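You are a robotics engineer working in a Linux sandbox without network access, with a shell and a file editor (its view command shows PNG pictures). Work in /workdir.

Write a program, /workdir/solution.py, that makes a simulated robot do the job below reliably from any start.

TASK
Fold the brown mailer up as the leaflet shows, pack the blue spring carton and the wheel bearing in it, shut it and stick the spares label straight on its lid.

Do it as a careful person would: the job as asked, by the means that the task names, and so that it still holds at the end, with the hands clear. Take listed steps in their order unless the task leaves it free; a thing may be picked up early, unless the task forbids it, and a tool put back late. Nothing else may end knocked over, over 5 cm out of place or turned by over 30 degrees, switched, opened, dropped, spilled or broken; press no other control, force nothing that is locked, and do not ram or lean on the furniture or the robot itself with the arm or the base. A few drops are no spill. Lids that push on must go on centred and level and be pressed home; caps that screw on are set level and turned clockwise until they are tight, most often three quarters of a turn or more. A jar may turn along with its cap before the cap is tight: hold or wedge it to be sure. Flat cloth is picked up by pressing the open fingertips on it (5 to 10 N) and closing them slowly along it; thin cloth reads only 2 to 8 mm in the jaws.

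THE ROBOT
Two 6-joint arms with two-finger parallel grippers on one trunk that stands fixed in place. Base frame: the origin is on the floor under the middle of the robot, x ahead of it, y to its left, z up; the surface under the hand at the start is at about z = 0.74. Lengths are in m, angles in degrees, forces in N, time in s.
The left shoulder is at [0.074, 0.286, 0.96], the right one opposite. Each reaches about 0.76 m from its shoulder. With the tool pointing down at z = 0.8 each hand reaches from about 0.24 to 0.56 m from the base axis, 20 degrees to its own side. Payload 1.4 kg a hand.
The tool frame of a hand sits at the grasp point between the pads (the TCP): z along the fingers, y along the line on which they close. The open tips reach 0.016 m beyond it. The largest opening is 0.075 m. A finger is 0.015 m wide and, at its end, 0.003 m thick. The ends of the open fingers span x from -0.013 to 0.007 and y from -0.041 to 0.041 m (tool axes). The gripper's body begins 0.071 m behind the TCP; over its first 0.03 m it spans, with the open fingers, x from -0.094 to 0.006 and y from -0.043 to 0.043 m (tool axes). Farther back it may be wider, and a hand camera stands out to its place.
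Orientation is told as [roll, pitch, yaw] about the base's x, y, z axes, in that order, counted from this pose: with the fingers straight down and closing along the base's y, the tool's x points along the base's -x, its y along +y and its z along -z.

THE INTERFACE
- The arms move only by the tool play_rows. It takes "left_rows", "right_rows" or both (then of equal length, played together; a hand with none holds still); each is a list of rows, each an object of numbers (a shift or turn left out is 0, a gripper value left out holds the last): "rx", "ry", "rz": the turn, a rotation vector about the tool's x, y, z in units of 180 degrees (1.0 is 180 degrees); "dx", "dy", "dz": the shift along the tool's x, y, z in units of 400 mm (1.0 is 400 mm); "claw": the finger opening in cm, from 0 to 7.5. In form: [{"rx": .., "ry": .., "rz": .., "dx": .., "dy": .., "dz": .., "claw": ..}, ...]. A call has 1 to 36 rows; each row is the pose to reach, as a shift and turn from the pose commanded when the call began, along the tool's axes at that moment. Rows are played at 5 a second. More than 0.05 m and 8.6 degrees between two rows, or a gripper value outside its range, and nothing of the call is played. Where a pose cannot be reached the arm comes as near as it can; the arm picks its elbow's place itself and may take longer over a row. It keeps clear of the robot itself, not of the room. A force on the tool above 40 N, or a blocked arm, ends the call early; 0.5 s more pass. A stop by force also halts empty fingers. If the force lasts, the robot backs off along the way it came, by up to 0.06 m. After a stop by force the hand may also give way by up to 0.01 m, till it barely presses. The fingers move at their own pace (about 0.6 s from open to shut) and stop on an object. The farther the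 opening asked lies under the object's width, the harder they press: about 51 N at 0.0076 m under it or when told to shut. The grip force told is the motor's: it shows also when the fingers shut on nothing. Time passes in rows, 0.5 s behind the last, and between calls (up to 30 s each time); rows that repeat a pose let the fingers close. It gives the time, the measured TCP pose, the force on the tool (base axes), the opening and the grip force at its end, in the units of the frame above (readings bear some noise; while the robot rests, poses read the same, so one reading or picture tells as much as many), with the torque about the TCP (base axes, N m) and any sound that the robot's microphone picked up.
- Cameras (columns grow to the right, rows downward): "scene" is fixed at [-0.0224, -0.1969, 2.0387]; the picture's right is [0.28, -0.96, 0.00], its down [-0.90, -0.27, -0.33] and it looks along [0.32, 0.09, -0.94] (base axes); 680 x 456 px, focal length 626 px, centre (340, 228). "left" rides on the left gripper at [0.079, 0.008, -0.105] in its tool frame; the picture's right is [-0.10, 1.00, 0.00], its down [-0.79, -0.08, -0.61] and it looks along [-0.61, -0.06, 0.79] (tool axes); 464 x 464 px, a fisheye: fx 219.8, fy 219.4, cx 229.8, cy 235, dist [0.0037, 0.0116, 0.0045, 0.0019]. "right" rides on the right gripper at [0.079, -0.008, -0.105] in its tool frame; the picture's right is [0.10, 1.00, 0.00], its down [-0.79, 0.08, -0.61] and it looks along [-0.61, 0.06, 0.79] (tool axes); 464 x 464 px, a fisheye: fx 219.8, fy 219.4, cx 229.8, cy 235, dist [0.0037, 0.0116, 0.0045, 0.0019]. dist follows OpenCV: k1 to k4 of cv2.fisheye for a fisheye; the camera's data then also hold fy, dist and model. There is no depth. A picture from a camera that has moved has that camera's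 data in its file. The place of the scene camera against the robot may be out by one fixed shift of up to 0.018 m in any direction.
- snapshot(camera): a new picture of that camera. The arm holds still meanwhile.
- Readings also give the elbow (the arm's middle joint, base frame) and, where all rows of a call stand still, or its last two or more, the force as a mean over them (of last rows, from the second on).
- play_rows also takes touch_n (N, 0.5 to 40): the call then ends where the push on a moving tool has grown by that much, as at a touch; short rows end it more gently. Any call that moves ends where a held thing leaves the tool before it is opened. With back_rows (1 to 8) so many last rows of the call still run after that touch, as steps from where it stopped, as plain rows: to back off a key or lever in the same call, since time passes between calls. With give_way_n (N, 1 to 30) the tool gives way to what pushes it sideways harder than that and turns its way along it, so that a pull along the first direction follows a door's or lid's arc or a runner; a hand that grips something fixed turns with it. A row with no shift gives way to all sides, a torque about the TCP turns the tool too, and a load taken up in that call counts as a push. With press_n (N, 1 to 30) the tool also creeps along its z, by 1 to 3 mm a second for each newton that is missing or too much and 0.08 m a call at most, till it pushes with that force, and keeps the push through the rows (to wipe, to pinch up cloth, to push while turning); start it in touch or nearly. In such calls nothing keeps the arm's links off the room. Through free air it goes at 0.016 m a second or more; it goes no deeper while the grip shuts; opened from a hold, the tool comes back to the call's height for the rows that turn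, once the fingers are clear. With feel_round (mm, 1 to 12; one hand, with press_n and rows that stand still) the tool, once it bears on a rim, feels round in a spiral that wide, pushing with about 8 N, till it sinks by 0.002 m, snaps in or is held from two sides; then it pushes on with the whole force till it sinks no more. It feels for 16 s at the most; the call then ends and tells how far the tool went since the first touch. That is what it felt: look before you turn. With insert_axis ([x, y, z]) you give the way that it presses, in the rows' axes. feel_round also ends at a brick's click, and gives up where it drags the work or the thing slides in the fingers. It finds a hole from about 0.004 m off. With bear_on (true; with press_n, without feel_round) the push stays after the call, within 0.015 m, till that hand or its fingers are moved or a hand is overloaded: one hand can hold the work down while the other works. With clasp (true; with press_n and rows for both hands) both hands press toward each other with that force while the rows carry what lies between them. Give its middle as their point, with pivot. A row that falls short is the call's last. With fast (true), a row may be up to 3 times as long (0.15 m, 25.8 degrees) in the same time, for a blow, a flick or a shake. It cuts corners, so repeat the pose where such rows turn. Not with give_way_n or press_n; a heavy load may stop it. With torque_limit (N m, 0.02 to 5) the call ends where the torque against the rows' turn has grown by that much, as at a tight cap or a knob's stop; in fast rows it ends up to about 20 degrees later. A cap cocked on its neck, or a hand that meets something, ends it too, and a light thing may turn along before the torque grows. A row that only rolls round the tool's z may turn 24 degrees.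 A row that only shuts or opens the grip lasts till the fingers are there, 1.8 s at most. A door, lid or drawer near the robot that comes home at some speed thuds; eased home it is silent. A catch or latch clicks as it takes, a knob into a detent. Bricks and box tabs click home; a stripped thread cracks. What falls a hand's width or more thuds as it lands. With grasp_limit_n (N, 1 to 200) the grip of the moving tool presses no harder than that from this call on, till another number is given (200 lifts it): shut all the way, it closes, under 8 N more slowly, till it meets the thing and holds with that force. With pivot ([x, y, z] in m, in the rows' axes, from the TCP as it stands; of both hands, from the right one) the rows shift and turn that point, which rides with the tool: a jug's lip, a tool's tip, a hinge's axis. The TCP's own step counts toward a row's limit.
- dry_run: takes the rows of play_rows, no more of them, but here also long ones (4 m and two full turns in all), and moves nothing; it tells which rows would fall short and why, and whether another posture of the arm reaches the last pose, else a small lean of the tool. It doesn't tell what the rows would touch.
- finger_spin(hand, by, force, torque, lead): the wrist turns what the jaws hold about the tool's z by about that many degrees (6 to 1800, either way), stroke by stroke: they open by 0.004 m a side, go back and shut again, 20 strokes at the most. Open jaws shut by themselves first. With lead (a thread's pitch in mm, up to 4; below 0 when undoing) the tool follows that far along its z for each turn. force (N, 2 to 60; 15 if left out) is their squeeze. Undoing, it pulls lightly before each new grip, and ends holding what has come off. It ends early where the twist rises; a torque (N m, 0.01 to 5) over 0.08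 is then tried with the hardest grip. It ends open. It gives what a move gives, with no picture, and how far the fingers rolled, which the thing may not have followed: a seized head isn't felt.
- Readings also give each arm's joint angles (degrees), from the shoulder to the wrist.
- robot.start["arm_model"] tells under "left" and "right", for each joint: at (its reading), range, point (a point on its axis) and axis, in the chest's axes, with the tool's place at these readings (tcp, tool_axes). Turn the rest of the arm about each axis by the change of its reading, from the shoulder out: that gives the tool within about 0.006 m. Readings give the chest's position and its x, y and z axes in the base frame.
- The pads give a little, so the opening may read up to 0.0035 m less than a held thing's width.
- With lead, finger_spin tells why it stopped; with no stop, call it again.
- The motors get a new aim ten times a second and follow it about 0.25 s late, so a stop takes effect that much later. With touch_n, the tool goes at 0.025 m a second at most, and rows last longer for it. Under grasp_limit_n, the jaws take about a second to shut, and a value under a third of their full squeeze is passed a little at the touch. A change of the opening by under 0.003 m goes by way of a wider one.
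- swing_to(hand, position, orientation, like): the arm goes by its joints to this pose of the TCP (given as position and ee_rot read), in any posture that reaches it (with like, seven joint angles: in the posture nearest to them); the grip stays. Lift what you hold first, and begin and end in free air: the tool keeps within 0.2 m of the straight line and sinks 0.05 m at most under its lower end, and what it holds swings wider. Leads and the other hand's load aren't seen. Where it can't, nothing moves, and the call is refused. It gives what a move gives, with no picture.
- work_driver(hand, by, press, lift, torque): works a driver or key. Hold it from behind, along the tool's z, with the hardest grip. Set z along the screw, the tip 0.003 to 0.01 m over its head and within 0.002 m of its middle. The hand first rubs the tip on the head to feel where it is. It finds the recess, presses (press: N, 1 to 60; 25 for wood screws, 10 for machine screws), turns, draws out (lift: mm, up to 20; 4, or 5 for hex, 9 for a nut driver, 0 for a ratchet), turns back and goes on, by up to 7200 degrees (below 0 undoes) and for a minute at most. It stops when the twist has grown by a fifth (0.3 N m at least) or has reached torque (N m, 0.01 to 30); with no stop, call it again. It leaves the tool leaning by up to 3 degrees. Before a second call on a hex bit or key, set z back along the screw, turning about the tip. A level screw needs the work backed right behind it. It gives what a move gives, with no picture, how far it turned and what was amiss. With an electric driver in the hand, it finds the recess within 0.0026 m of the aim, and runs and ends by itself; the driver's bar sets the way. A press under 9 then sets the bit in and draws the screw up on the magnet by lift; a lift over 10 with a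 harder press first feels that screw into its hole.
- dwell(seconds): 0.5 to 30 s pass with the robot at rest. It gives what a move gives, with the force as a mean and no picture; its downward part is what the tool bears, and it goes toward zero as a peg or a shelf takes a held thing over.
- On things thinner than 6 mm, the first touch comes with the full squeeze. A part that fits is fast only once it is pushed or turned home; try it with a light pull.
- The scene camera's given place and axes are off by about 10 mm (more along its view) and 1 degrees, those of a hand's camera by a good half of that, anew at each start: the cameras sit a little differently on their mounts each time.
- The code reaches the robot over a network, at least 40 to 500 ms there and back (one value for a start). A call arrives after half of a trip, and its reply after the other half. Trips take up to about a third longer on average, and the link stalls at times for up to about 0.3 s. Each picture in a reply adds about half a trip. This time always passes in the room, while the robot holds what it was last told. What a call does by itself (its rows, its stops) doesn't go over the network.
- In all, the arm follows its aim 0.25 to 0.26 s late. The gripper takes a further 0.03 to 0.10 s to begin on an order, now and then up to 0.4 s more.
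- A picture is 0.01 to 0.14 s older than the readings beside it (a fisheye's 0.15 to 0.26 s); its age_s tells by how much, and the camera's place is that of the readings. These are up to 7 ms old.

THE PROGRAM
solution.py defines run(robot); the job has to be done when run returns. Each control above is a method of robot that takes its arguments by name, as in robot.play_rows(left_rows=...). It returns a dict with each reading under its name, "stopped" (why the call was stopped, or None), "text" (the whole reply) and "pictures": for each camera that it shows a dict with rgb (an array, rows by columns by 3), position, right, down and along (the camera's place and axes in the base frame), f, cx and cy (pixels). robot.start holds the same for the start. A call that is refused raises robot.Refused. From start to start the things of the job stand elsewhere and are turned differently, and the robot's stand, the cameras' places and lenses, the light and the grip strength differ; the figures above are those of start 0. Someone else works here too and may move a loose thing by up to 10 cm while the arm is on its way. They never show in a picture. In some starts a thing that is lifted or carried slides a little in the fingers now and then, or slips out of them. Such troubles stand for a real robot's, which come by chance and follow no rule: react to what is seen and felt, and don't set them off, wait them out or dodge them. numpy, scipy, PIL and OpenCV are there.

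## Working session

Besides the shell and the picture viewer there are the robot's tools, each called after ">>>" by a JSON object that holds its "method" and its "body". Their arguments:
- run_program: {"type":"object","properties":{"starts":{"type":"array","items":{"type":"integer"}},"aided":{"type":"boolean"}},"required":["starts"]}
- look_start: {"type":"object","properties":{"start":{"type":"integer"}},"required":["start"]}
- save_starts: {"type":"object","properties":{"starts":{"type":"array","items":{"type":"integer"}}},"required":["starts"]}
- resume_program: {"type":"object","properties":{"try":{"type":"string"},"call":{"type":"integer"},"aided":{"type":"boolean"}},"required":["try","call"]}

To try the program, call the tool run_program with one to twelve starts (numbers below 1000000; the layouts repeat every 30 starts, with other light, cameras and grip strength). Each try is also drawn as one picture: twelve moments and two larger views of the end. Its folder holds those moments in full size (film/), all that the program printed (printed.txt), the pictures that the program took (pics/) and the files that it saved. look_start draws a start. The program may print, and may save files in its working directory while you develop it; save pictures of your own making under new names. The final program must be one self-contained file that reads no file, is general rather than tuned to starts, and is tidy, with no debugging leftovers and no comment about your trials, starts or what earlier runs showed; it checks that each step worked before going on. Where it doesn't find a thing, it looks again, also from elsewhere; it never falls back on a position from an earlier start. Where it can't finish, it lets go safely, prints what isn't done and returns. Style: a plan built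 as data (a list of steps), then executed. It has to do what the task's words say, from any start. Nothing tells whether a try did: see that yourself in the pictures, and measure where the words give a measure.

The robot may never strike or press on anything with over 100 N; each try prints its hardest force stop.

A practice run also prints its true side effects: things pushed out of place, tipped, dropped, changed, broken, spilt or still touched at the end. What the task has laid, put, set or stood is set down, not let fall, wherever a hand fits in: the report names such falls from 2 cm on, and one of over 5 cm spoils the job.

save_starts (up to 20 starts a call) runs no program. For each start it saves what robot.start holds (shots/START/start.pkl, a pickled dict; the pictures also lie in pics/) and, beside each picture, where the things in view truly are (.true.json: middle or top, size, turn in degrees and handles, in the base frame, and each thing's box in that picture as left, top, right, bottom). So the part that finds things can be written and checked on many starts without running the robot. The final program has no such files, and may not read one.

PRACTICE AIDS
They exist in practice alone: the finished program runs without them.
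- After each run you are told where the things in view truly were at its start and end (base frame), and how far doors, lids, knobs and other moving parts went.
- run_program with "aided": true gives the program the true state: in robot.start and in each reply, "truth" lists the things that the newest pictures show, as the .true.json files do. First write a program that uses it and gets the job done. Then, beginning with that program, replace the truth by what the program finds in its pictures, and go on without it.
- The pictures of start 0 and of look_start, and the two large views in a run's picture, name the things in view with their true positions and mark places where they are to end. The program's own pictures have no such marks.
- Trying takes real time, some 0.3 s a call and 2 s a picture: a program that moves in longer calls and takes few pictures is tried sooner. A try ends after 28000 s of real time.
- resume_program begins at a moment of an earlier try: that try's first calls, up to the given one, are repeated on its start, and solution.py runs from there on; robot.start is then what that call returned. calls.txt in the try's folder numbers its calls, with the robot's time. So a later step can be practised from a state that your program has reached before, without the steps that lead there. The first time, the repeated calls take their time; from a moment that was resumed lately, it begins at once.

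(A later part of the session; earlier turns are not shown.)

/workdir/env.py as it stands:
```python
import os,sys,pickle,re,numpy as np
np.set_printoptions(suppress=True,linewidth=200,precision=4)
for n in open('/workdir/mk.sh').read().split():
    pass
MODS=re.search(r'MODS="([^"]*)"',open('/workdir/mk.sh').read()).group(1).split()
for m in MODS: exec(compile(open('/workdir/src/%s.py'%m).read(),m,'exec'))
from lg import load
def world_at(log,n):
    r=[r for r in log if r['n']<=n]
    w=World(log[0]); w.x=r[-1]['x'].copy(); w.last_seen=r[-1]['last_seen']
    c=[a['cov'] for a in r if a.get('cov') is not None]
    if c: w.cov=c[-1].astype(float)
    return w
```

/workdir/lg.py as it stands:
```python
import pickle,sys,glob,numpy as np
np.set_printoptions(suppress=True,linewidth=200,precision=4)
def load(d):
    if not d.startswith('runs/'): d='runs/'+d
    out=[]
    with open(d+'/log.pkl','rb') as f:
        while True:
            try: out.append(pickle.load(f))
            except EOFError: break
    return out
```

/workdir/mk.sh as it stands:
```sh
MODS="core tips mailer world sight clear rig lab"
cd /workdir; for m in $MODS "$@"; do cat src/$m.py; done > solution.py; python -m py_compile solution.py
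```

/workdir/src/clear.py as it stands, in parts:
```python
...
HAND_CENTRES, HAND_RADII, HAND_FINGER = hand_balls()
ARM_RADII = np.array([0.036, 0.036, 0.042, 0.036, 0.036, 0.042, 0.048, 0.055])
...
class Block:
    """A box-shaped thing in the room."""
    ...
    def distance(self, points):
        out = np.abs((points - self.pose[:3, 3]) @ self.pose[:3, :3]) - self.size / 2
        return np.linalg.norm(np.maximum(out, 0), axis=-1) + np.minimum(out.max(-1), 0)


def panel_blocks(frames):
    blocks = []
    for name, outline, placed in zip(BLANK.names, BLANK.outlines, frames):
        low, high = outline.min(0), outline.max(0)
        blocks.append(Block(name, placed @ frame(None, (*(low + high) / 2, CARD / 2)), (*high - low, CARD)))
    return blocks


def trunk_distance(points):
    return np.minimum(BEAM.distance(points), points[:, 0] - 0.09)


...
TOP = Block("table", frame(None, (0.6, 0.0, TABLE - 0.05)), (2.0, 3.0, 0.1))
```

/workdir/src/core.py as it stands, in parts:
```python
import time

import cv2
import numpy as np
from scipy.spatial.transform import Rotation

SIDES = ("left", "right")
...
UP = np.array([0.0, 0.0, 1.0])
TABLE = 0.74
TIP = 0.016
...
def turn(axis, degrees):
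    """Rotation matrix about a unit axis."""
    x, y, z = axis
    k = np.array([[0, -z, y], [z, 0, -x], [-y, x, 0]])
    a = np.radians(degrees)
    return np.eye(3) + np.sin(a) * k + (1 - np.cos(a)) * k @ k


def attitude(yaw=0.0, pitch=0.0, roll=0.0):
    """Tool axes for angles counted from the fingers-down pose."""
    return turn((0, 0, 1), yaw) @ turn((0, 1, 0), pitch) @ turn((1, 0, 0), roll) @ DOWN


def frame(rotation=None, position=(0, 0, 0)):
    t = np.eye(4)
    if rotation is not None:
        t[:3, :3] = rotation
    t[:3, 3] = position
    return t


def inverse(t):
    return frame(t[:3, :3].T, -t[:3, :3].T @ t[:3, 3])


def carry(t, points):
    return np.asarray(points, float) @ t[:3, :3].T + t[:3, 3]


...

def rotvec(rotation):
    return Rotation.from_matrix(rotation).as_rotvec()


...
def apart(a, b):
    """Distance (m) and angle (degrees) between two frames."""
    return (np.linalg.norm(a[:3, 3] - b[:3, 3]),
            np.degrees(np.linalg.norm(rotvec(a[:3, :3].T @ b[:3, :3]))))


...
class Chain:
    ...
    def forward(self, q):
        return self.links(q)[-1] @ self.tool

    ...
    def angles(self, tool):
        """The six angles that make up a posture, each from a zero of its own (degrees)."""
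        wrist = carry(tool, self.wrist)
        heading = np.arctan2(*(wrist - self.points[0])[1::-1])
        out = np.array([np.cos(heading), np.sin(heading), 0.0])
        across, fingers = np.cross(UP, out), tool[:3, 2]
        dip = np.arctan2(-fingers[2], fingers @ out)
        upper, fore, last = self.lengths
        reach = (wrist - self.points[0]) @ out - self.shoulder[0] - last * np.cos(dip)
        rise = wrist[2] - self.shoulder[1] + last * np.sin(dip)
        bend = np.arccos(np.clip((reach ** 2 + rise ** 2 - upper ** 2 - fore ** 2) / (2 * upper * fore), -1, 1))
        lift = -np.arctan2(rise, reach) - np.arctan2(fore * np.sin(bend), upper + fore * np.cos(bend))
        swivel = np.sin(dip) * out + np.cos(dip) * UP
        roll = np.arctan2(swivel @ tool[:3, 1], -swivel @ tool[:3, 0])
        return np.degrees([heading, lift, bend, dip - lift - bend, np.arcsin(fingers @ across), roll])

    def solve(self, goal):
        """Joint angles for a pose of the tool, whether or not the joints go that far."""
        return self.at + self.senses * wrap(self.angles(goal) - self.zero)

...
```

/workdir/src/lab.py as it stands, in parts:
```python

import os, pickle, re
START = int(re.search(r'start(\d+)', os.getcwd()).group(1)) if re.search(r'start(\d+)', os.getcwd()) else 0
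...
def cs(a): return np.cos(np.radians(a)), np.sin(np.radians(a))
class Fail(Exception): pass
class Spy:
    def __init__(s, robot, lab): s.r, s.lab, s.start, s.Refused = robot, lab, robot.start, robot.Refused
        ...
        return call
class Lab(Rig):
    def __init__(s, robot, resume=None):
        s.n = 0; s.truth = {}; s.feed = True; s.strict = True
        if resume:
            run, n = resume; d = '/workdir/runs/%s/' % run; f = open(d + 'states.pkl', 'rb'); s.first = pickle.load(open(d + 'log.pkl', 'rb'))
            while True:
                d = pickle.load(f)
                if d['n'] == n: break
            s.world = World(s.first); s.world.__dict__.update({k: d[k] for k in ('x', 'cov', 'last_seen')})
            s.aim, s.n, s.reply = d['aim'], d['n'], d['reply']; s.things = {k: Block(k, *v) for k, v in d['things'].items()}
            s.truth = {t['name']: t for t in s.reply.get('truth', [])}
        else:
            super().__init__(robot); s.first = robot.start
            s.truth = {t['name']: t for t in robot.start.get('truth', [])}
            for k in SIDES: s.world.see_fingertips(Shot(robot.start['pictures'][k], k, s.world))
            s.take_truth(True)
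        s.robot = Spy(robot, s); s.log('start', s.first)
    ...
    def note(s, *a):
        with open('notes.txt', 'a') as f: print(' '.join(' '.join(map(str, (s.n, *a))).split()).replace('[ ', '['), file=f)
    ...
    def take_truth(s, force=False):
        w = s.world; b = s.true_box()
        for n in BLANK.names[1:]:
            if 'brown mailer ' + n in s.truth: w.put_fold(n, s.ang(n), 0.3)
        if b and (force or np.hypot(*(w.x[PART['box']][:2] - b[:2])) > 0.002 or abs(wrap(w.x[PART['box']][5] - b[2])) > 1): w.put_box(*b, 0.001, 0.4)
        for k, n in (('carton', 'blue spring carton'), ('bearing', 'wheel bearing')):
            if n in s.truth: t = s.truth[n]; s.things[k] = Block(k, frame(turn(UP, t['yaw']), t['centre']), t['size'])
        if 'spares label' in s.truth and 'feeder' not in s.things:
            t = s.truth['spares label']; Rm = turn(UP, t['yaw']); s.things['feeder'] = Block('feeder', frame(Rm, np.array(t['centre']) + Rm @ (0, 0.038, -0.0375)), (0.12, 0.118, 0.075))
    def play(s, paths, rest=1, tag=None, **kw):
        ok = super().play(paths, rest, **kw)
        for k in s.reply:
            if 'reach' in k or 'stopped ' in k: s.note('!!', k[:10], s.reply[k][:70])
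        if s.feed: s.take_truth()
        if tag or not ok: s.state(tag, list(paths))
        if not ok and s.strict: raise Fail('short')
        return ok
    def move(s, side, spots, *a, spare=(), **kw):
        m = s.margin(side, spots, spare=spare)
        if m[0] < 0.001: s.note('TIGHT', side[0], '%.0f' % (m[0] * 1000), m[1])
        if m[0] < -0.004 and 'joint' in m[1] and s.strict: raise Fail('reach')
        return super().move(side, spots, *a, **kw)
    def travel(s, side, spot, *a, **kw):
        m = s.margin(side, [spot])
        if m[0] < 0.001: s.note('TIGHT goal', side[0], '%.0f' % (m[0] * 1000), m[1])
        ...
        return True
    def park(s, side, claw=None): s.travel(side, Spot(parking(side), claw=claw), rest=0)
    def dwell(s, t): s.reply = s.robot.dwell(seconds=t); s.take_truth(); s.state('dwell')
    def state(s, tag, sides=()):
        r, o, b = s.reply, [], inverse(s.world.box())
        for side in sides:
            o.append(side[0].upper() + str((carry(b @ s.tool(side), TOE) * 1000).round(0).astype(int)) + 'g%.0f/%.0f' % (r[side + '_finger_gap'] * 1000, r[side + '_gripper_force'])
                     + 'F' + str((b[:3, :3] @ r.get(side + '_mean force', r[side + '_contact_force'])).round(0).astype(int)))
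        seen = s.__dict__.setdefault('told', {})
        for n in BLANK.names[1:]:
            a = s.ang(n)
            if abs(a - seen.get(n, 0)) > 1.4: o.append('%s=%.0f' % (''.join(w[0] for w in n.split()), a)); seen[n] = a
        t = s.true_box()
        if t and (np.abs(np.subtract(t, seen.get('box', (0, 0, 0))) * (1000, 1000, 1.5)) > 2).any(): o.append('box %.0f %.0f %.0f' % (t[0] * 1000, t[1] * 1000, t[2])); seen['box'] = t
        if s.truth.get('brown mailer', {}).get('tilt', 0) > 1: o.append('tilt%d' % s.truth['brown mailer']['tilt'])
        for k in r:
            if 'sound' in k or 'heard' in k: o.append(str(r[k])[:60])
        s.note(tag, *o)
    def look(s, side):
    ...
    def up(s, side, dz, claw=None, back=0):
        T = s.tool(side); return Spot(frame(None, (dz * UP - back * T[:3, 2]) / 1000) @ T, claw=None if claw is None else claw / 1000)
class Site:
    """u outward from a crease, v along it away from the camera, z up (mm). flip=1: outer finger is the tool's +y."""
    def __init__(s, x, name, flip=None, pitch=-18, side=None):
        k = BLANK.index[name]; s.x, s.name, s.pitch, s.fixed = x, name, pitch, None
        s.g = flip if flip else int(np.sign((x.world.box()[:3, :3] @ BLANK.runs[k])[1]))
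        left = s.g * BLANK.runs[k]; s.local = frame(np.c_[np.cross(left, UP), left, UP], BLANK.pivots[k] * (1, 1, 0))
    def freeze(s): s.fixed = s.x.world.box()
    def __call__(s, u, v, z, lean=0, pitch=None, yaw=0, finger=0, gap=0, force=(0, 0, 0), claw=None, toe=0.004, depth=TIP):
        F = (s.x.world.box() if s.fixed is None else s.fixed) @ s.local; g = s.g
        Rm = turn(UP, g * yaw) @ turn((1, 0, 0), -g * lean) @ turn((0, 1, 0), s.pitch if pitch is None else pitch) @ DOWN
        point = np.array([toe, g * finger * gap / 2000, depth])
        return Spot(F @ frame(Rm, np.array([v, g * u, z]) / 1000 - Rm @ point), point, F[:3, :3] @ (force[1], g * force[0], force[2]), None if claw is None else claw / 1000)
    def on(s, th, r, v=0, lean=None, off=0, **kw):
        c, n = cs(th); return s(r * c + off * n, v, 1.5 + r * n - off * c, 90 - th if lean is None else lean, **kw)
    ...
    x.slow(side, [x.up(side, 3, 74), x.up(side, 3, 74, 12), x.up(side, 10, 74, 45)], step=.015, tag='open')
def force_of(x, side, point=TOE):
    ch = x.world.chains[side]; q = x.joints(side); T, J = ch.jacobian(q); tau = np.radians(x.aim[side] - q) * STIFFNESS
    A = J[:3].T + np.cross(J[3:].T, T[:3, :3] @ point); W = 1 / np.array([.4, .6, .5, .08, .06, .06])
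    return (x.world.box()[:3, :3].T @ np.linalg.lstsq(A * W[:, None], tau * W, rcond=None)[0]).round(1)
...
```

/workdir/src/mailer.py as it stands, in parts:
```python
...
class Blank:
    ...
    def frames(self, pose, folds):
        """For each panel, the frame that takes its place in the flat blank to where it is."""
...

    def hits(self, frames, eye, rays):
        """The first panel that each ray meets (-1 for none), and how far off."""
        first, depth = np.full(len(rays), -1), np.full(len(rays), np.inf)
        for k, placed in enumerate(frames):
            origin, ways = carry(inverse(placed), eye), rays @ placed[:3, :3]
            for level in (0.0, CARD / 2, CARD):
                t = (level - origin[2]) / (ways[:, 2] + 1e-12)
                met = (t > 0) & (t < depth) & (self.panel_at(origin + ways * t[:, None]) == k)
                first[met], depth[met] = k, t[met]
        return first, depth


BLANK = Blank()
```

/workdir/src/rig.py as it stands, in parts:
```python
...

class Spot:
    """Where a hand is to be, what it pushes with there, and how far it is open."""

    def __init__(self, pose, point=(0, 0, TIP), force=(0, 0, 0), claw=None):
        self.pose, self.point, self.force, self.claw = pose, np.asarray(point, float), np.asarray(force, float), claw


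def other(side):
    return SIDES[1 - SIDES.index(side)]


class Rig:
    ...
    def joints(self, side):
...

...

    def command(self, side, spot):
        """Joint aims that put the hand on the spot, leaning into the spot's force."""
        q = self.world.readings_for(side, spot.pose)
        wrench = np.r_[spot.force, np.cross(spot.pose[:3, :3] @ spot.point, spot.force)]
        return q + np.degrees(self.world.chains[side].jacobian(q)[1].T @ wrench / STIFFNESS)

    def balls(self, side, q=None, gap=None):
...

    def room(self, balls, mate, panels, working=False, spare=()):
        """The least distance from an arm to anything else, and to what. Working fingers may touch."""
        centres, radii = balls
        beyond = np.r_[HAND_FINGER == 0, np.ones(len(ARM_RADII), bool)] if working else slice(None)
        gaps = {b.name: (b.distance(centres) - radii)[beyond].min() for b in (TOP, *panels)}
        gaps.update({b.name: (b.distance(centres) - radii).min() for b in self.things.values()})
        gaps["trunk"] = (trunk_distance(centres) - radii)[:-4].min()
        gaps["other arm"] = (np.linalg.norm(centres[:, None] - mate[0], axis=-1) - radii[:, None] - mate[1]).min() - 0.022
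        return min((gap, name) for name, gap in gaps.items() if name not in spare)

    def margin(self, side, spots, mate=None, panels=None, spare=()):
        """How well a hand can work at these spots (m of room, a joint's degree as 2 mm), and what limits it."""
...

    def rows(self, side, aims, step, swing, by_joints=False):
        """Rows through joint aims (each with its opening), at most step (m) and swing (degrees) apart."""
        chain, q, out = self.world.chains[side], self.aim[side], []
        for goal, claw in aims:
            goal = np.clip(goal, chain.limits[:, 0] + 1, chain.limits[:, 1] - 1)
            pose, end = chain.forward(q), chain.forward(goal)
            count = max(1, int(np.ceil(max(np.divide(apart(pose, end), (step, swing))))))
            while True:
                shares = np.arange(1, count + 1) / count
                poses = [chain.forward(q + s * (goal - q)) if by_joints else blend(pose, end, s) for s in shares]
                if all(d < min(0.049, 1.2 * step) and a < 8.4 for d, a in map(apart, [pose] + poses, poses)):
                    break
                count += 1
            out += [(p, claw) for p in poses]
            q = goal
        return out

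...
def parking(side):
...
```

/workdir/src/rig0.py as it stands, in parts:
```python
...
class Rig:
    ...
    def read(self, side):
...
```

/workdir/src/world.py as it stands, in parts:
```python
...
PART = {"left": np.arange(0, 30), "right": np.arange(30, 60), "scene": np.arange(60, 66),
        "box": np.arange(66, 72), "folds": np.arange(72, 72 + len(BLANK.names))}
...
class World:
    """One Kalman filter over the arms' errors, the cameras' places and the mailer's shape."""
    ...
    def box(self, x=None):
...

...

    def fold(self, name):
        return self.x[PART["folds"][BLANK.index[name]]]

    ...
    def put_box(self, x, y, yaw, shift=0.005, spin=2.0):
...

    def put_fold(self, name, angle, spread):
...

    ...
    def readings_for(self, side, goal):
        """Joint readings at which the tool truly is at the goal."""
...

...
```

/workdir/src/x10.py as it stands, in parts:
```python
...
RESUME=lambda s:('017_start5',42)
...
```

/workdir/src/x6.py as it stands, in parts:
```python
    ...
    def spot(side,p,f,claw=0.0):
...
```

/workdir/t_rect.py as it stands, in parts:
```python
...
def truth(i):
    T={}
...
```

>>> {"method": "resume_program", "body": {"try": "017_start5", "call": 42, "aided": true}}

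```text
start 5: the program ran to its end; ended at 283 s after 35 calls; force stops 0; side effects: none; picture: runs/018_start5/film.png
truly, at the start (base frame, m): brown mailer middle [0.385, 0.005, 0.741], turned 9.0 degrees; blue spring carton middle [0.534, 0.252, 0.749], turned 119.0 degrees; brown mailer inside top [0.384, 0.008, 0.743], turned 9.0 degrees; wheel bearing middle [0.501, 0.423, 0.748], turned -44.0 degrees; spares label middle [0.414, -0.232, 0.815], turned -107.0 degrees; brown mailer left front ear middle [0.285, -0.097, 0.741], turned to -0.0 degrees (shut 90.0, open 0.0); brown mailer left outer wall middle [0.263, -0.015, 0.741], turned to -0.0 degrees (shut 90.0, open 0.0); brown mailer left wall top middle [0.231, -0.02, 0.741], turned to -0.0 degrees (shut 90.0, open 0.0); brown mailer left inner wall middle [0.199, -0.025, 0.741], turned to -0.0 degrees (shut 90.0, open 0.0); brown mailer front wall middle [0.398, -0.08, 0.741], turned to 0.0 degrees (shut 90.0, open 0.0); brown mailer left back ear middle [0.258, 0.07, 0.741], turned to 0.0 degrees (shut 90.0, open 0.0); label feeder middle [0.45, -0.243, 0.777], turned -107.0 degrees; brown mailer back wall middle [0.371, 0.09, 0.741], turned to -0.0 degrees (shut 90.0, open 0.0); brown mailer tuck flap middle [0.345, 0.253, 0.741], turned to -0.0 degrees (shut 90.0, open 0.0); brown mailer right front ear middle [0.511, -0.061, 0.741], turned to -0.0 degrees (shut 90.0, open 0.0); brown mailer left lid wing middle [0.255, 0.157, 0.741], turned to 0.0 degrees (shut 90.0, open 0.0)
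truly, at the end (base frame, m): brown mailer middle [0.397, 0.014, 0.742], turned 10.0 degrees; blue spring carton middle [0.534, 0.252, 0.749], turned 119.0 degrees; brown mailer inside top [0.396, 0.018, 0.743], turned 10.0 degrees; wheel bearing middle [0.501, 0.423, 0.748], turned -44.0 degrees; spares label middle [0.414, -0.232, 0.815], turned -107.0 degrees; brown mailer tuck flap middle [0.357, 0.237, 0.768], turned to 86.0 degrees (shut 90.0, open 0.0); brown mailer lid middle [0.367, 0.182, 0.742], turned to -0.0 degrees (shut 90.0, open 0.0); brown mailer left lid wing middle [0.265, 0.164, 0.742], turned to 0.2 degrees (shut 90.0, open 0.0); brown mailer right lid wing middle [0.469, 0.201, 0.742], turned to 0.2 degrees (shut 90.0, open 0.0); brown mailer back wall middle [0.382, 0.099, 0.742], turned to -0.0 degrees (shut 90.0, open 0.0); brown mailer left back ear middle [0.269, 0.077, 0.742], turned to 0.2 degrees (shut 90.0, open 0.0); brown mailer right back ear middle [0.495, 0.118, 0.742], turned to 0.2 degrees (shut 90.0, open 0.0); brown mailer left outer wall middle [0.276, -0.008, 0.742], turned to 0.1 degrees (shut 90.0, open 0.0); brown mailer right outer wall middle [0.518, 0.036, 0.742], turned to 0.2 degrees (shut 90.0, open 0.0); brown mailer left wall top middle [0.244, -0.014, 0.742], turned to -0.0 degrees (shut 90.0, open 0.0); brown mailer right wall top middle [0.55, 0.042, 0.742], turned to 0.0 degrees (shut 90.0, open 0.0)
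truly, parts that move: brown mailer left front ear turns from 90 (shut) to 0 (open) degrees: -0 at the start, -0 to -0 on the way, -0 at the end; brown mailer left outer wall turns from 90 (shut) to 0 (open) degrees: -0 at the start, -0 to 0.2 on the way, 0.1 at the end; brown mailer left wall top turns from 90 (shut) to 0 (open) degrees: -0 at the start, -0 to -0 on the way, -0 at the end; brown mailer left inner wall turns from 90 (shut) to 0 (open) degrees: -0 at the start, -0 to -0 on the way, -0 at the end; brown mailer front wall turns from 90 (shut) to 0 (open) degrees: 0 at the start, 0 to 0 on the way, -0 at the end; brown mailer left back ear turns from 90 (shut) to 0 (open) degrees: 0 at the start, 0 to 0.2 on the way, 0.2 at the end; brown mailer back wall turns from 90 (shut) to 0 (open) degrees: -0 at the start, -0.2 to 0.2 on the way, -0 at the end; brown mailer tuck flap turns from 90 (shut) to 0 (open) degrees: -0 at the start, -0 to 149.8 on the way, 86 at the end
```

```bash
cd /workdir; cat runs/018_start5/notes.txt; ls runs/018_start5; tail -3 runs/018_start5/calls.txt
```

```text
43 dwell tf=140 box 388 15 9
44 back85 L[1 228 33]g2/50F[-1 0 4] tf=86
45 free L[-1 233 70]g40/0F[0 0 -2] tf=84
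45 rest 83.6
47 look l 127 168 [0 0 0]
49 grip L[-1 228 32]g2/50F[0 0 0] box 387 17 9
50 to140 L[-2 201 21]g2/50F[-1 2 5] tf=140
51 dwell
52 dwell
53 back85 L[1 228 32]g2/49F[3 -1 -2] tf=86
54 free L[-4 233 71]g40/0F[1 0 -2] tf=84
54 rest 83.8
56 look l 125 160 [0 0 0]
58 grip L[0 228 33]g2/50F[1 0 1]
59 to40 L[-2 249 22]g2/50F[-2 1 6] tf=41 box 393 17 10
60 back60 L[-2 242 29]g2/50F[1 0 2] tf=59 box 398 14 10
61 free L[-4 265 62]g40/0F[0 0 -1] tf=65
61 rest 64.7
63 look l 137 178 [0 1 -1]
65 grip L[1 239 30]g2/50F[0 0 1]
66 to140 L[0 200 22]g2/50F[-1 3 6] tf=140
67 back85 L[2 228 33]g2/50F[0 1 2] tf=86
68 free L[-1 232 70]g40/0F[0 0 -2] tf=80
68 rest 80.0
70 look l 130 162 [0 -1 0]
72 grip L[0 230 32]g2/50F[0 0 0]
73 to150 L[-1 198 17]g2/50F[0 1 5] tf=150
74 back85 L[0 229 32]g2/50F[0 -1 4] tf=86
75 free L[-1 232 70]g40/0F[0 0 -2]
75 rest 86.0
76 dwell
76 rest 86.0
calls.txt
film
film.png
log.pkl
notes.txt
pics
printed.txt
solution.py
states.pkl
75 261.7 s play_rows
76 282.6 s dwell
77 282.9 s snapshot
```

```bash
cd /workdir
cat t_lay.py; python t_lay.py
```

```text
import pickle,json,sys
exec(open('src/core.py').read()); exec(open('src/flat0.py').read())
tiles=[]
S=3.6e-3; W,H=330,230
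def px(p): p=np.asarray(p); return np.c_[(0.62-p[:,1])/S,(0.92-p[:,0])/S]
for k in range(30):
    st=pickle.load(open(f'shots/{k}/start.pkl','rb')); v=View(st['pictures']['scene'])
    u,w=np.meshgrid(np.arange(W),np.arange(H)); P=np.stack([0.92-w*S,0.62-u*S,0*u+TABLE],-1)
    im=np.ascontiguousarray(cv2.remap(v.rgb,*v.project(P).astype('f4').transpose(2,0,1),cv2.INTER_LINEAR)[...,::-1])
    T={}
    import glob
    for f in glob.glob(f'shots/{k}/pics/*.true.json'):
        for t in json.load(open(f))['things']: T[t['name']]=t
    b=boxof(list(T.values()))
    cv2.polylines(im,[px(carry(b,np.c_[OUT,0*OUT[:,0]])).astype('i4')],True,(0,0,255),1)
    for n,c in (('blue spring carton',(255,0,0)),('wheel bearing',(0,140,255)),('spares label',(0,255,0))):
        if n not in T: continue
        t=T[n]; sz=np.array(t['size'])/2; f=frame(turn(UP,t['yaw']),t['centre'])
        cv2.polylines(im,[px(carry(f,np.array([[1,1,0],[1,-1,0],[-1,-1,0],[-1,1,0]])*sz)).astype('i4')],True,c,2)
    cv2.drawMarker(im,tuple(px([[0.4,0]])[0].astype(int).tolist()),(255,0,255),0,10)
    cv2.putText(im,str(k),(2,14),0,.55,(255,255,255),2)
    tiles.append(im)
cv2.imwrite('v/a.png',np.vstack([np.hstack(tiles[i*5:i*5+5]) for i in range(6)]))
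```

View /workdir/v/a.png

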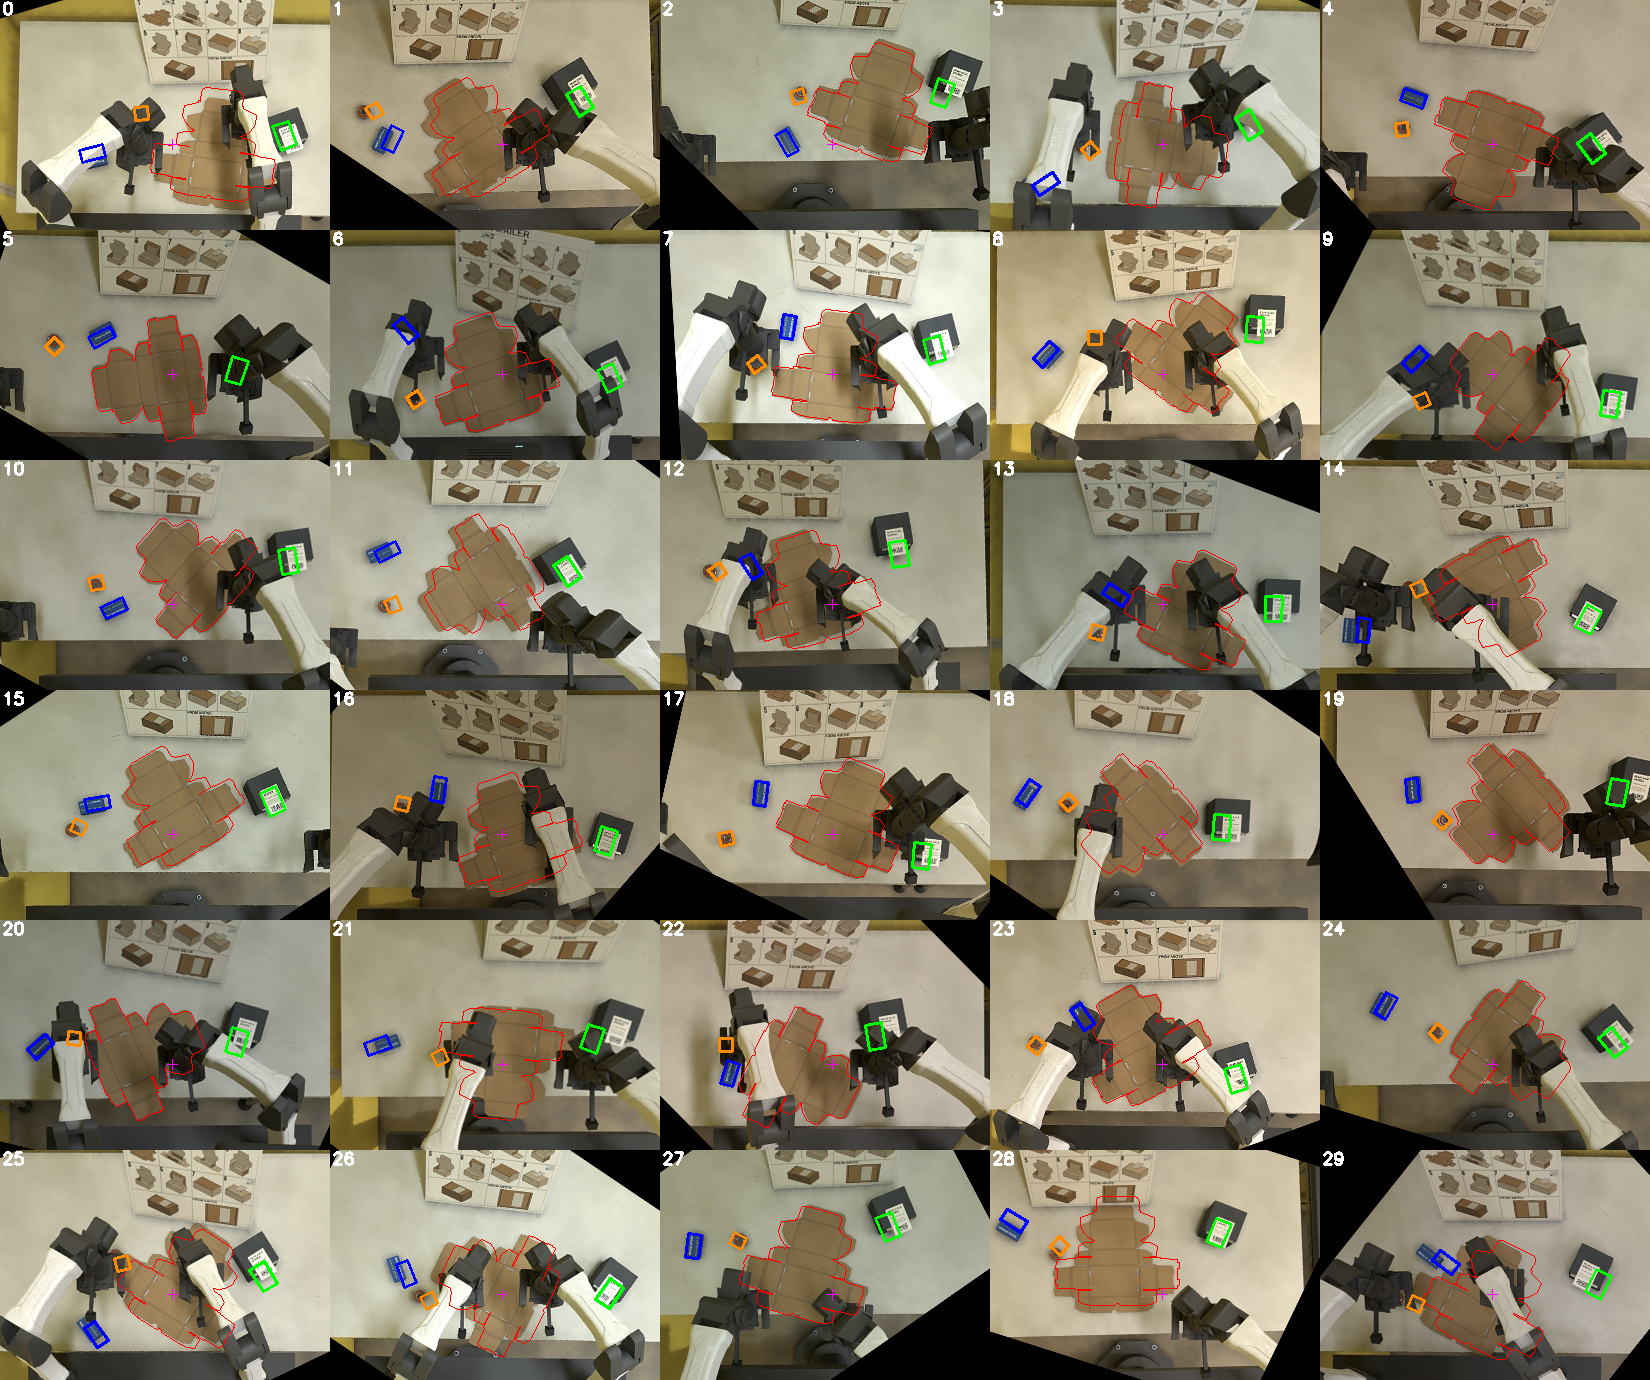

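```bash
cd /workdir && cat > off.py <<'E'
from env import *
st=pickle.load(open('/workdir/shots/5/start.pkl','rb'))
class Off(Rig):
    def __init__(s):
        s.world=World(st); s.reply=dict(st); s.things={}; s.aim={k:s.joints(k) for k in SIDES}
        s.far={k:s.balls(k,s.world.chains[k].solve(parking(k))) for k in SIDES}
    def set(s,**f):
        for n in BLANK.names[1:]:
            k=''.join(w[0] for w in n.split())
            if k in f: s.world.put_fold(n,f[k],1)
    def at(s,side,spot,gap=0): return s.balls(side,s.world.readings_for(side,spot.pose),gap if spot.claw is None else spot.claw)
    def m(s,side,spot,mate=None,spare=(),gap=0):
        s.reply[side+'_finger_gap']=gap
        return s.margin(side,[spot],s.far[other(side)] if mate is None else mate,spare=spare)
x=Off()
def show(m): return '%3.0f%s'%(m[0]*1000,{'o':'O','t':m[1][:2]}.get(m[1][0],m[1][0]+m[1][-1]).ljust(2))
E
cat > t_a.py <<'E'
from off import *
def front(side,flip,v,p):
    S=Site(x,'front wall',flip,p); out=[]
    x.set(fw=0,bw=0,tf=0)
    out.append(x.m(side,S(-9,v,3,0,finger=-1,gap=74,force=(0,0,-20),claw=74)))
    out.append(x.m(side,S(-9,v,3,-17,finger=-1,gap=60,force=(0,0,-20),claw=60)))
    for th in (38,90,120,148):
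        x.set(fw=th); out.append(x.m(side,S.on(th,32,v,force=(0,0,-4)),spare=['front wall','table','floor','back wall']))
    return min(out)
def arc(th,p,v=0):
    S=Site(x,'back wall',1,p); psi=min(148,38+th*.75); c,s=cs(th); a,b=cs(psi)
    x.set(bw=th,tf=psi-th); return S(168.5*c+30*a,v,1.5+168.5*s+30*b,90-psi)
def back(p):
    x.set(fw=88); return min(x.m(L,arc(th,p),spare=['tuck flap','lid','table']) for th in (0,30,60,75,90,110,130,148))
def hold(p):
    x.set(fw=88); best=(-1,'')
    for hp in (0,-15,-30):
      for lean in (15,25):
       for hy in (0,-30,30):
        H=Site(x,'back wall',1,hp); sp=H(-62,0,3,-lean,yaw=hy,force=(0,0,-9),claw=0)
        mate=x.at(L,arc(95,p)); best=max(best,(*x.m(R,sp,mate,spare=['floor','table']),hp,lean,hy))
    return best
for xc in (.37,.45):
  for yaw in (0,-15,-30,15):
    for yc in (0,.08,.16,.24):
        x.world.put_box(xc,yc,yaw)
        fr=max((front(R,-1,35,p),p) for p in (-5,-15,-25)); fl=max((front(L,-1,35,p),p) for p in (-5,-15,-25))
        b=max((back(p),p) for p in (-10,-20,-30,-40)); h=hold(b[1])
        print(xc,yaw,yc,'frontR',show(fr[0]),fr[1],'frontL',show(fl[0]),fl[1],'| back',show(b[0]),b[1],'hold',show(h),h[2:])
E
python t_a.py
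```

```text
0.37 0 0 frontR -43j4 -25 frontL -44j4 -25 | back -65j4 -40 hold   7fl (-30, 25, 30)
0.37 0 0.08 frontR -52j4 -25 frontL -36j4 -25 | back -58j4 -40 hold   9O  (0, 25, -30)
0.37 0 0.16 frontR -59j4 -25 frontL   9j4 -25 | back  -2j4 -40 hold  11fl (0, 25, -30)
0.37 0 0.24 frontR -64j4 -25 frontL  33ld -25 | back  27j5 -40 hold  11fl (0, 25, -30)
0.37 -15 0 frontR -62j4 -25 frontL -24j4 -25 | back -39j4 -40 hold  11fl (0, 25, -30)
0.37 -15 0.08 frontR -68j4 -25 frontL  -3j4 -25 | back  11j4 -40 hold  11fl (0, 25, 0)
0.37 -15 0.16 frontR -73j4 -25 frontL  33ld -25 | back  20tr -30 hold  10O  (0, 25, 0)
0.37 -15 0.24 frontR -76j4 -25 frontL  30tr -25 | back  11tr -40 hold  11fl (0, 25, 0)
0.37 -30 0 frontR -74j4 -25 frontL  -0j3 -25 | back  -9tr -40 hold  11fl (0, 25, 0)
0.37 -30 0.08 frontR -78j4 -25 frontL  26tr -25 | back  -1tr -30 hold  11fl (0, 25, 0)
0.37 -30 0.16 frontR -82j4 -25 frontL  26rr -15 | back  -9tr -40 hold  11fl (0, 25, 0)
0.37 -30 0.24 frontR -84j4 -5 frontL  26rr -15 | back -33j4 -40 hold  11fl (0, 25, 0)
0.37 15 0 frontR -13j4 -25 frontL -58j4 -25 | back -82j4 -40 hold -12O  (-30, 25, 30)
0.37 15 0.08 frontR -26j4 -25 frontL -52j4 -25 | back -77j4 -40 hold   7O  (-30, 25, 30)
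0.37 15 0.16 frontR -36j4 -25 frontL -43j4 -25 | back -69j4 -40 hold   7fl (-30, 25, 30)
0.37 15 0.24 frontR -42j4 -25 frontL  15j4 -25 | back -24tr -40 hold   7fl (-30, 25, 30)
0.45 0 0 frontR -30j4 -25 frontL -33j4 -25 | back -48j4 -40 hold   7fl (-30, 25, 30)
0.45 0 0.08 frontR -42j4 -25 frontL -23j4 -25 | back -37j4 -40 hold   7fl (-30, 25, 30)
0.45 0 0.16 frontR -50j4 -25 frontL -10j4 -25 | back   4j4 -40 hold   9O  (0, 25, -30)
0.45 0 0.24 frontR -56j4 -25 frontL  33ld -25 | back  24j5 -40 hold  -0j3 (0, 25, 30)
0.45 -15 0 frontR -55j4 -25 frontL  -8j4 -25 | back -10j4 -40 hold  10O  (0, 25, -30)
0.45 -15 0.08 frontR -63j4 -25 frontL  -0j3 -25 | back  24j5 -40 hold  11fl (0, 25, -30)
0.45 -15 0.16 frontR -68j4 -25 frontL  33ld -25 | back  24j5 -40 hold  11fl (0, 25, 0)
0.45 -15 0.24 frontR -72j4 -25 frontL  33ld -25 | back  -0j3 -40 hold   7fl (-30, 25, 30)
0.45 -30 0 frontR -70j4 -25 frontL  -0j3 -25 | back  25j5 -40 hold  11fl (0, 25, 0)
0.45 -30 0.08 frontR -75j4 -25 frontL  33ld -25 | back  22j3 -40 hold  11fl (0, 25, 0)
0.45 -30 0.16 frontR -79j4 -25 frontL  33ld -25 | back  -0j3 -40 hold  11fl (0, 25, 0)
0.45 -30 0.24 frontR -82j4 -25 frontL  33ld -25 | back -22j4 -40 hold   6O  (-30, 25, 30)
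0.45 15 0 frontR  -0j3 -25 frontL -51j4 -25 | back -72j4 -40 hold  -4O  (-30, 25, 30)
0.45 15 0.08 frontR  -8j4 -25 frontL -44j4 -25 | back -64j4 -40 hold   2O  (-30, 25, 30)
0.45 15 0.16 frontR -20j4 -25 frontL -33j4 -25 | back -53j4 -40 hold   7fl (-30, 25, 30)
0.45 15 0.24 frontR -30j4 -25 frontL -18j4 -25 | back -21j4 -40 hold  -0j3 (0, 25, 30)
```

```bash
cd /workdir && python - <<'E'
s=open('src/rig.py').read()
old=s[s.index("class Spot:"):s.index("def other(side):")]
new='''class Spot:
    """Where a hand is to be, what it pushes with there, how far it is open, and how the mailer then is."""

    def __init__(self, pose, point=(0, 0, TIP), force=(0, 0, 0), claw=None, box=None, folds=None):
        self.pose, self.point, self.force = pose, np.asarray(point, float), np.asarray(force, float)
        self.claw, self.box, self.folds = claw, box, folds or {}


'''
s=s.replace(old,new)
old=s[s.index("    def room(self, balls"):s.index("    def rows(self, side, aims")]
new='''    def room(self, balls, mate, panels, working=False):
        """The least distance from an arm to anything else, and to what. Working fingers may touch the mailer."""
        centres, radii = balls
        beyond = np.r_[HAND_FINGER == 0, np.ones(len(ARM_RADII), bool)] if working else slice(None)
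        gaps = {b.name: (b.distance(centres) - radii)[beyond].min() + 0.012 * working for b in (TOP, *panels)}
        gaps.update({b.name: (b.distance(centres) - radii).min() for b in self.things.values()})
        gaps["trunk"] = (trunk_distance(centres) - radii)[:-4].min()
        if mate is not None:
            gaps["other arm"] = (cdist(centres, mate[0]) - radii[:, None] - mate[1]).min() - 0.022
        return min((gap, name) for name, gap in gaps.items())

    def reach(self, side, spot):
        """How well the joints allow a spot, a degree counting as 2 mm, and what limits it."""
        chain, q = self.world.chains[side], self.world.readings_for(side, spot.pose)
        aim = self.command(side, spot, q) if spot.force.any() else q
        slack = np.minimum(chain.slack(q), chain.slack(aim)) - (0, 0, 12, 0, 10, 0)
        return (slack.min() * 0.002, f"joint {slack.argmin() + 1}"), q, aim

    def margin(self, side, spots, mate=None, least=-1.0):
        """How well a hand can work at these spots (m of room), and what limits it; gives up below least."""
        worst, gap, chain, postures = (1.0, ""), 0.03, self.world.chains[side], []
        for spot in spots:
            limit, q, aim = self.reach(side, spot)
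            worst = min(worst, limit)
            postures.append((q, aim))
            if worst[0] < least:
                return worst
        for spot, (q, aim) in zip(spots, postures):
            gap = gap if spot.claw is None else spot.claw
            panels = panel_blocks(self.world.supposing(spot.box, spot.folds))
            worst = min(worst, self.room(self.balls(side, q, gap), mate, panels, True))
            if spot.force.any():
                centres, radii = self.balls(side, aim, gap)
                worst = min(worst, ((trunk_distance(centres) - radii)[:-4].min(), "trunk"),
                            ((0.115 - apart(chain.forward(q), chain.forward(aim))[0]) / 2, "softness"))
            if worst[0] < least:
                break
        return worst

'''
s=s.replace(old,new)
s=s.replace('''    def command(self, side, spot):
        """Joint aims that put the hand on the spot, leaning into the spot's force."""
        q = self.world.readings_for(side, spot.pose)
''','''    def command(self, side, spot, q=None):
        """Joint aims that put the hand on the spot, leaning into the spot's force."""
        q = self.world.readings_for(side, spot.pose) if q is None else q
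''')
open('src/rig.py','w').write(s)
s=open('src/core.py').read()
s=s.replace("import time\n\nimport cv2\nimport numpy as np\n","from collections import namedtuple\nfrom itertools import product\n\nimport cv2\nimport numpy as np\nfrom scipy.spatial.distance import cdist\n")
s=s.replace('''def rotvec(rotation):''','''def placed(x, y, yaw):
    return frame(turn(UP, yaw), (x, y, TABLE))


def heading(t):
    return np.degrees(np.arctan2(t[1, 0], t[0, 0]))


def cos_sin(degrees):
    return np.cos(np.radians(degrees)), np.sin(np.radians(degrees))


def steps(first, last, most):
    return np.linspace(first, last, int(np.ceil(abs(last - first) / most)) + 1)


def rotvec(rotation):''')
s=s.replace("        heading = np.arctan2(*(wrist - self.points[0])[1::-1])\n        out = np.array([np.cos(heading), np.sin(heading), 0.0])","        bearing = np.arctan2(*(wrist - self.points[0])[1::-1])\n        out = np.array([np.cos(bearing), np.sin(bearing), 0.0])").replace("np.degrees([heading, lift","np.degrees([bearing, lift")
open('src/core.py','w').write(s)
s=open('src/world.py').read()
s=s.replace('''    def fold(self, name):''','''    def supposing(self, box, folds):
        angles = [folds.get(name, angle) for name, angle in zip(BLANK.names, self.x[PART["folds"]])]
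        return BLANK.frames(self.box() if box is None else box, angles)

    def fold(self, name):''')
open('src/world.py','w').write(s)
s=open('src/mailer.py').read().replace("for k, placed in enumerate(frames):\n            origin, ways = carry(inverse(placed), eye), rays @ placed[:3, :3]","for k, panel in enumerate(frames):\n            origin, ways = carry(inverse(panel), eye), rays @ panel[:3, :3]")
open('src/mailer.py','w').write(s)
s=open('src/clear.py').read().replace("outline, placed in zip","outline, panel in zip").replace("Block(name, placed @","Block(name, panel @")
open('src/clear.py','w').write(s)
s=open('src/sight.py').read().replace("placed","owners")
open('src/sight.py','w').write(s)

s=open('src/lab.py').read()
s=s[:s.index("class Site:")]+s[s.index("def force_of"):]
s=s.replace("class Fail(Exception): pass\n","").replace("class Lab(Rig):","class Lab(Job):")
old=s[s.index("    def move(s, side, spots"):s.index("    def dwell(s, t)")]
new='''    def move(s, side, spots, *a, **kw):
        m = s.margin(side, spots, s.balls(other(side)))
        if m[0] < 0.001: s.note('TIGHT', side[0], '%.0f' % (m[0] * 1000), m[1], sys._getframe(1).f_code.co_name)
        if m[0] < -0.004 and 'joint' in m[1] and s.strict: raise Fail('reach')
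        return super().move(side, spots, *a, **kw)
    def choose(s, options, *a, **kw):
        o = super().choose(options, *a, **kw); s.note('chose', sys._getframe(1).f_code.co_name, o and (tuple(o) if not hasattr(o, 'shape') else o), '%.0f %s' % (s.chosen[0] * 1000, s.chosen[1])); return o
'''
s=s.replace(old,new)
s=s.replace("""    def play(s, paths, rest=1, tag=None, **kw):
        ok = super().play(paths, rest, **kw)
""","""    def play(s, paths, rest=1, tag=None, **kw):
        ok = super().play(paths, rest, **kw)
        f = sys._getframe(1)
        while f.f_code.co_name in ('move', 'slow', 'both'): f = f.f_back
        if f.f_code.co_name != 'travel': tag = tag or f.f_code.co_name[:7]
""")
s=s.replace("    def dwell(s, t): s.reply = s.robot.dwell(seconds=t); s.take_truth(); s.state('dwell')","    def dwell(s, t): super().dwell(t); s.take_truth(); s.state('dwell')")
s=s.replace("import os, pickle, re","import os, pickle, re, sys")
s=s.replace("        if not ok and s.strict: raise Fail('short')","        if not ok and s.strict > 1: raise Fail('short')")
s=s.replace("""        for k, n in (('carton', 'blue spring carton'), ('bearing', 'wheel bearing')):
            if n in s.truth:""","""        for k, n in (('carton', 'blue spring carton'), ('bearing', 'wheel bearing')):
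            if n in s.truth and k not in s.held:""").replace("s.n = 0; s.truth = {};","s.n = 0; s.truth = {}; s.held = set();")
s=s.replace("""        if 'spares label' in s.truth and 'feeder' not in s.things:""","""        if 'label feeder' in s.truth: t = s.truth['label feeder']; s.things['feeder'] = Block('feeder', frame(turn(UP, t['yaw']), t['centre']), t['size'])
        if 'spares label' in s.truth and 'feeder' not in s.things:""")
open('src/lab.py','w').write(s)
E
cat > src/moves.py <<'E'


# ------------------------------------------------------------- working the card

class Fail(Exception):
    """A step can't be done."""


Stance = namedtuple("Stance", "side name flip pitch along")
LENGTH = {"front wall": 59.0, "tuck flap": 54.0, "left inner wall": 57.8, "right inner wall": 57.8}
SCOOP_LEAN, SCOOP_GAP, DEEP = 52.0, 30.0, 30.0
LOWEST = 90 - SCOOP_LEAN


def settled(angle):
    """Where a crease comes to rest after it was bent this far."""
    return 0.565 * (angle - 9)


class Site:
    """Spots at a crease that lies on the table: u outward from it and z up, in mm.

    The stance tells which finger is the outer one, how the hand is pitched and where along the crease it works.
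    """

    def __init__(self, box, stance):
        k = BLANK.index[stance.name]
        self.box, self.stance = box, stance
        across = stance.flip * BLANK.runs[k]
        self.frame = box @ frame(np.c_[np.cross(across, UP), across, UP], BLANK.pivots[k] * (1, 1, 0))

    def spot(self, u, z, lean=0.0, finger=0, gap=0.0, push=(0, 0), claw=None, folds=None):
        """The middle of the fingertips, or the outer (1) or inner (-1) one, at u and z."""
        _, _, flip, pitch, along = self.stance
        axes = turn((1, 0, 0), -flip * lean) @ attitude(pitch=pitch)
        point = np.array([0.004, flip * finger * gap / 2000, TIP])
        pose = self.frame @ frame(axes, np.array([along, flip * u, z]) / 1000 - axes @ point)
        return Spot(pose, point, self.frame[:3, :3] @ (0, flip * push[0], push[1]),
                    None if claw is None else claw / 1000, self.box, folds)

    def on(self, angle, radius=DEEP, press=0.0, claw=None, folds=None):
        """The fingers along the flap as it stands at this angle."""
        cos, sin = cos_sin(angle)
        return self.spot(radius * cos, 1.5 + radius * sin, 90 - angle, push=(0, -press), claw=claw,
                         folds={self.stance.name: angle} if folds is None else folds)

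    def prising(self, height, roll, gap, press=0.0, claw=None):
        return self.spot(LENGTH[self.stance.name] - 68, 3 + height, -roll, -1, gap, (0, -press), claw)

    def scooping(self, inside, height, push=0.0):
        return self.spot(LENGTH[self.stance.name] - inside, height, SCOOP_LEAN, 1, SCOOP_GAP, (-push, 0), SCOOP_GAP)

    def pick_up_path(self):
        return [self.prising(0, -3.5, 74, 21, 74), self.prising(0, 17, 60, 20, 60), self.scooping(-14, 4),
                self.scooping(14, 4), self.on(70, 45, 4, 3)]

    def bend_path(self, first, last):
        return [self.on(first, 72, claw=SCOOP_GAP)] + [self.on(a, press=4, claw=3) for a in steps(first, last, 35)]


class Hands(Rig):
    """The moves that the steps of the job are made of."""

    def choose(self, options, judge, enough=0.025, least=0.002):
        """The first option with room enough, else the one with the most; None if none has any."""
        best, self.chosen = None, (least, "none")
        for option in options:
            room = judge(option, self.chosen[0])
            if room[0] > self.chosen[0]:
                best, self.chosen = option, room
            if room[0] >= enough:
                break
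        return best

    def site(self, stance):
        return Site(self.world.box(), stance)

    def stances(self, name, pitches, alongs=(0,), sides=SIDES):
        return [Stance(s, name, f, p, a) for p, a, s, f in product(pitches, alongs, sides, (1, -1))]

    def go(self, side, spot, rest=2):
        if not self.travel(side, spot, rest):
            raise Fail(f"the {side} hand can't get to its place")

    def park(self, side):
        if apart(self.tool(side), parking(side))[0] > 0.05:
            self.go(side, Spot(parking(side)), 0)

    def dwell(self, seconds):
        self.reply = self.robot.dwell(seconds=seconds)

    def shifted(self, side, up=0.0, back=0.0, claw=None):
        """The hand's present pose, raised and drawn back along its fingers (mm)."""
        tool = self.tool(side)
        return Spot(frame(None, (up * UP - back * tool[:3, 2]) / 1000) @ tool, claw=None if claw is None else claw / 1000)

    def holds_card(self, side):
        return 0.001 < self.gap(side) < 0.005

    def prise(self, stance, roll):
        """Pinch a flat flap's edge against a finger pressed on its crease, and tilt it up a little."""
        side = stance.side
        self.go(side, self.site(stance).prising(14, -3.5, 74, claw=74))
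        self.look(side)
        site = self.site(stance)
        if self.move(side, [site.prising(0, -3.5, 74), site.prising(0, -3.5, 74, 21)], 0.006, 2.5):
            self.move(side, [site.prising(0, -3.5, 70, 21, 0)], rest=4, grasp_limit_n=16)
            for angle in (8, roll):
                if self.gap(side) > 0.04:
                    self.move(side, [site.prising(0, angle, self.gap(side) * 1000, 22.5 - 0.19 * angle)], 0.012, 5, 0)
        self.move(side, [self.shifted(side, 3, 0, 74), self.shifted(side, 3, 12), self.shifted(side, 10, 30)], 0.015, 4)

    def scoop(self, stance):
        """Slide the lower finger under a prised flap's edge, shut, and turn the flap up."""
        side = stance.side
        self.go(side, self.site(stance).scooping(-14, 14))
        self.look(side)
        self.move(side, [self.site(stance).scooping(-8, 4.5)], 0.004, 2.5)
        self.look(side)
        site, radius = self.site(stance), LENGTH[stance.name] - 11
        self.move(side, [site.scooping(8, 4, 1), site.scooping(14, 4.5, 1)], 0.004, 2.5)
        self.move(side, [site.spot(radius * 0.83, radius * 0.6, SCOOP_LEAN, claw=0)], rest=4, grasp_limit_n=200)
        if self.holds_card(side):
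            self.move(side, [site.on(a, radius, 4) for a in steps(LOWEST, 72, 10)], 0.015)
        self.move(side, [site.on(42, radius, 1), site.on(42, radius, claw=36), site.on(42, 75)], 0.015)

    def grasp(self, stance):
        """Take a raised flap deep between the fingers."""
        side = stance.side
        angle = max(LOWEST, self.world.fold(stance.name))
        self.go(side, self.site(stance).on(angle, 74, claw=SCOOP_GAP, folds={}))
        self.look(side)
        site, angle = self.site(stance), max(LOWEST, self.world.fold(stance.name))
        self.move(side, [site.on(angle, 70, folds={}), site.on(angle, folds={})], 0.012)
        self.move(side, [site.on(angle, claw=0)], rest=4, grasp_limit_n=200)
        return site, angle

    def bend(self, site, first, last, press=4.0):
        return self.move(site.stance.side, [site.on(a, press=press) for a in steps(first, last, 10)], 0.015, rest=2)

    def release(self, site, angle):
        self.move(site.stance.side, [site.on(angle, DEEP + 2, claw=36), site.on(angle, 76)], 0.012)


class Job(Hands):
    pass
E
sed -i 's/rig lab/rig moves lab/' mk.sh
grep -h -A12 '"label feeder"' shots/5/pics/*.true.json | head -0; python - <<'E'
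import json,glob,numpy as np
for k in range(30):
    T={}
    for f in glob.glob(f'/workdir/shots/{k}/pics/*.true.json'):
        for t in json.load(open(f))['things']: T[t['name']]=t
    print(k,*[ (n[:3],T[n]['centre'][:2],T[n]['yaw']) if n in T else None for n in ('label feeder',)],end='; ')
E
```

```text
0 None; 1 None; 2 ('lab', [0.62, -0.409], -110.0); 3 None; 4 None; 5 ('lab', [0.45, -0.243], -107.0); 6 None; 7 None; 8 None; 9 ('lab', [0.331, -0.43], -98.0); 10 None; 11 ('lab', [0.55, -0.215], -58.0); 12 None; 13 None; 14 None; 15 ('lab', [0.553, -0.346], -66.0); 16 None; 17 ('lab', [0.36, -0.326], -96.0); 18 ('lab', [0.463, -0.217], -93.0); 19 None; 20 None; 21 None; 22 None; 23 ('lab', [0.385, -0.254], -73.0); 24 None; 25 None; 26 None; 27 None; 28 None; 29 None; 
```

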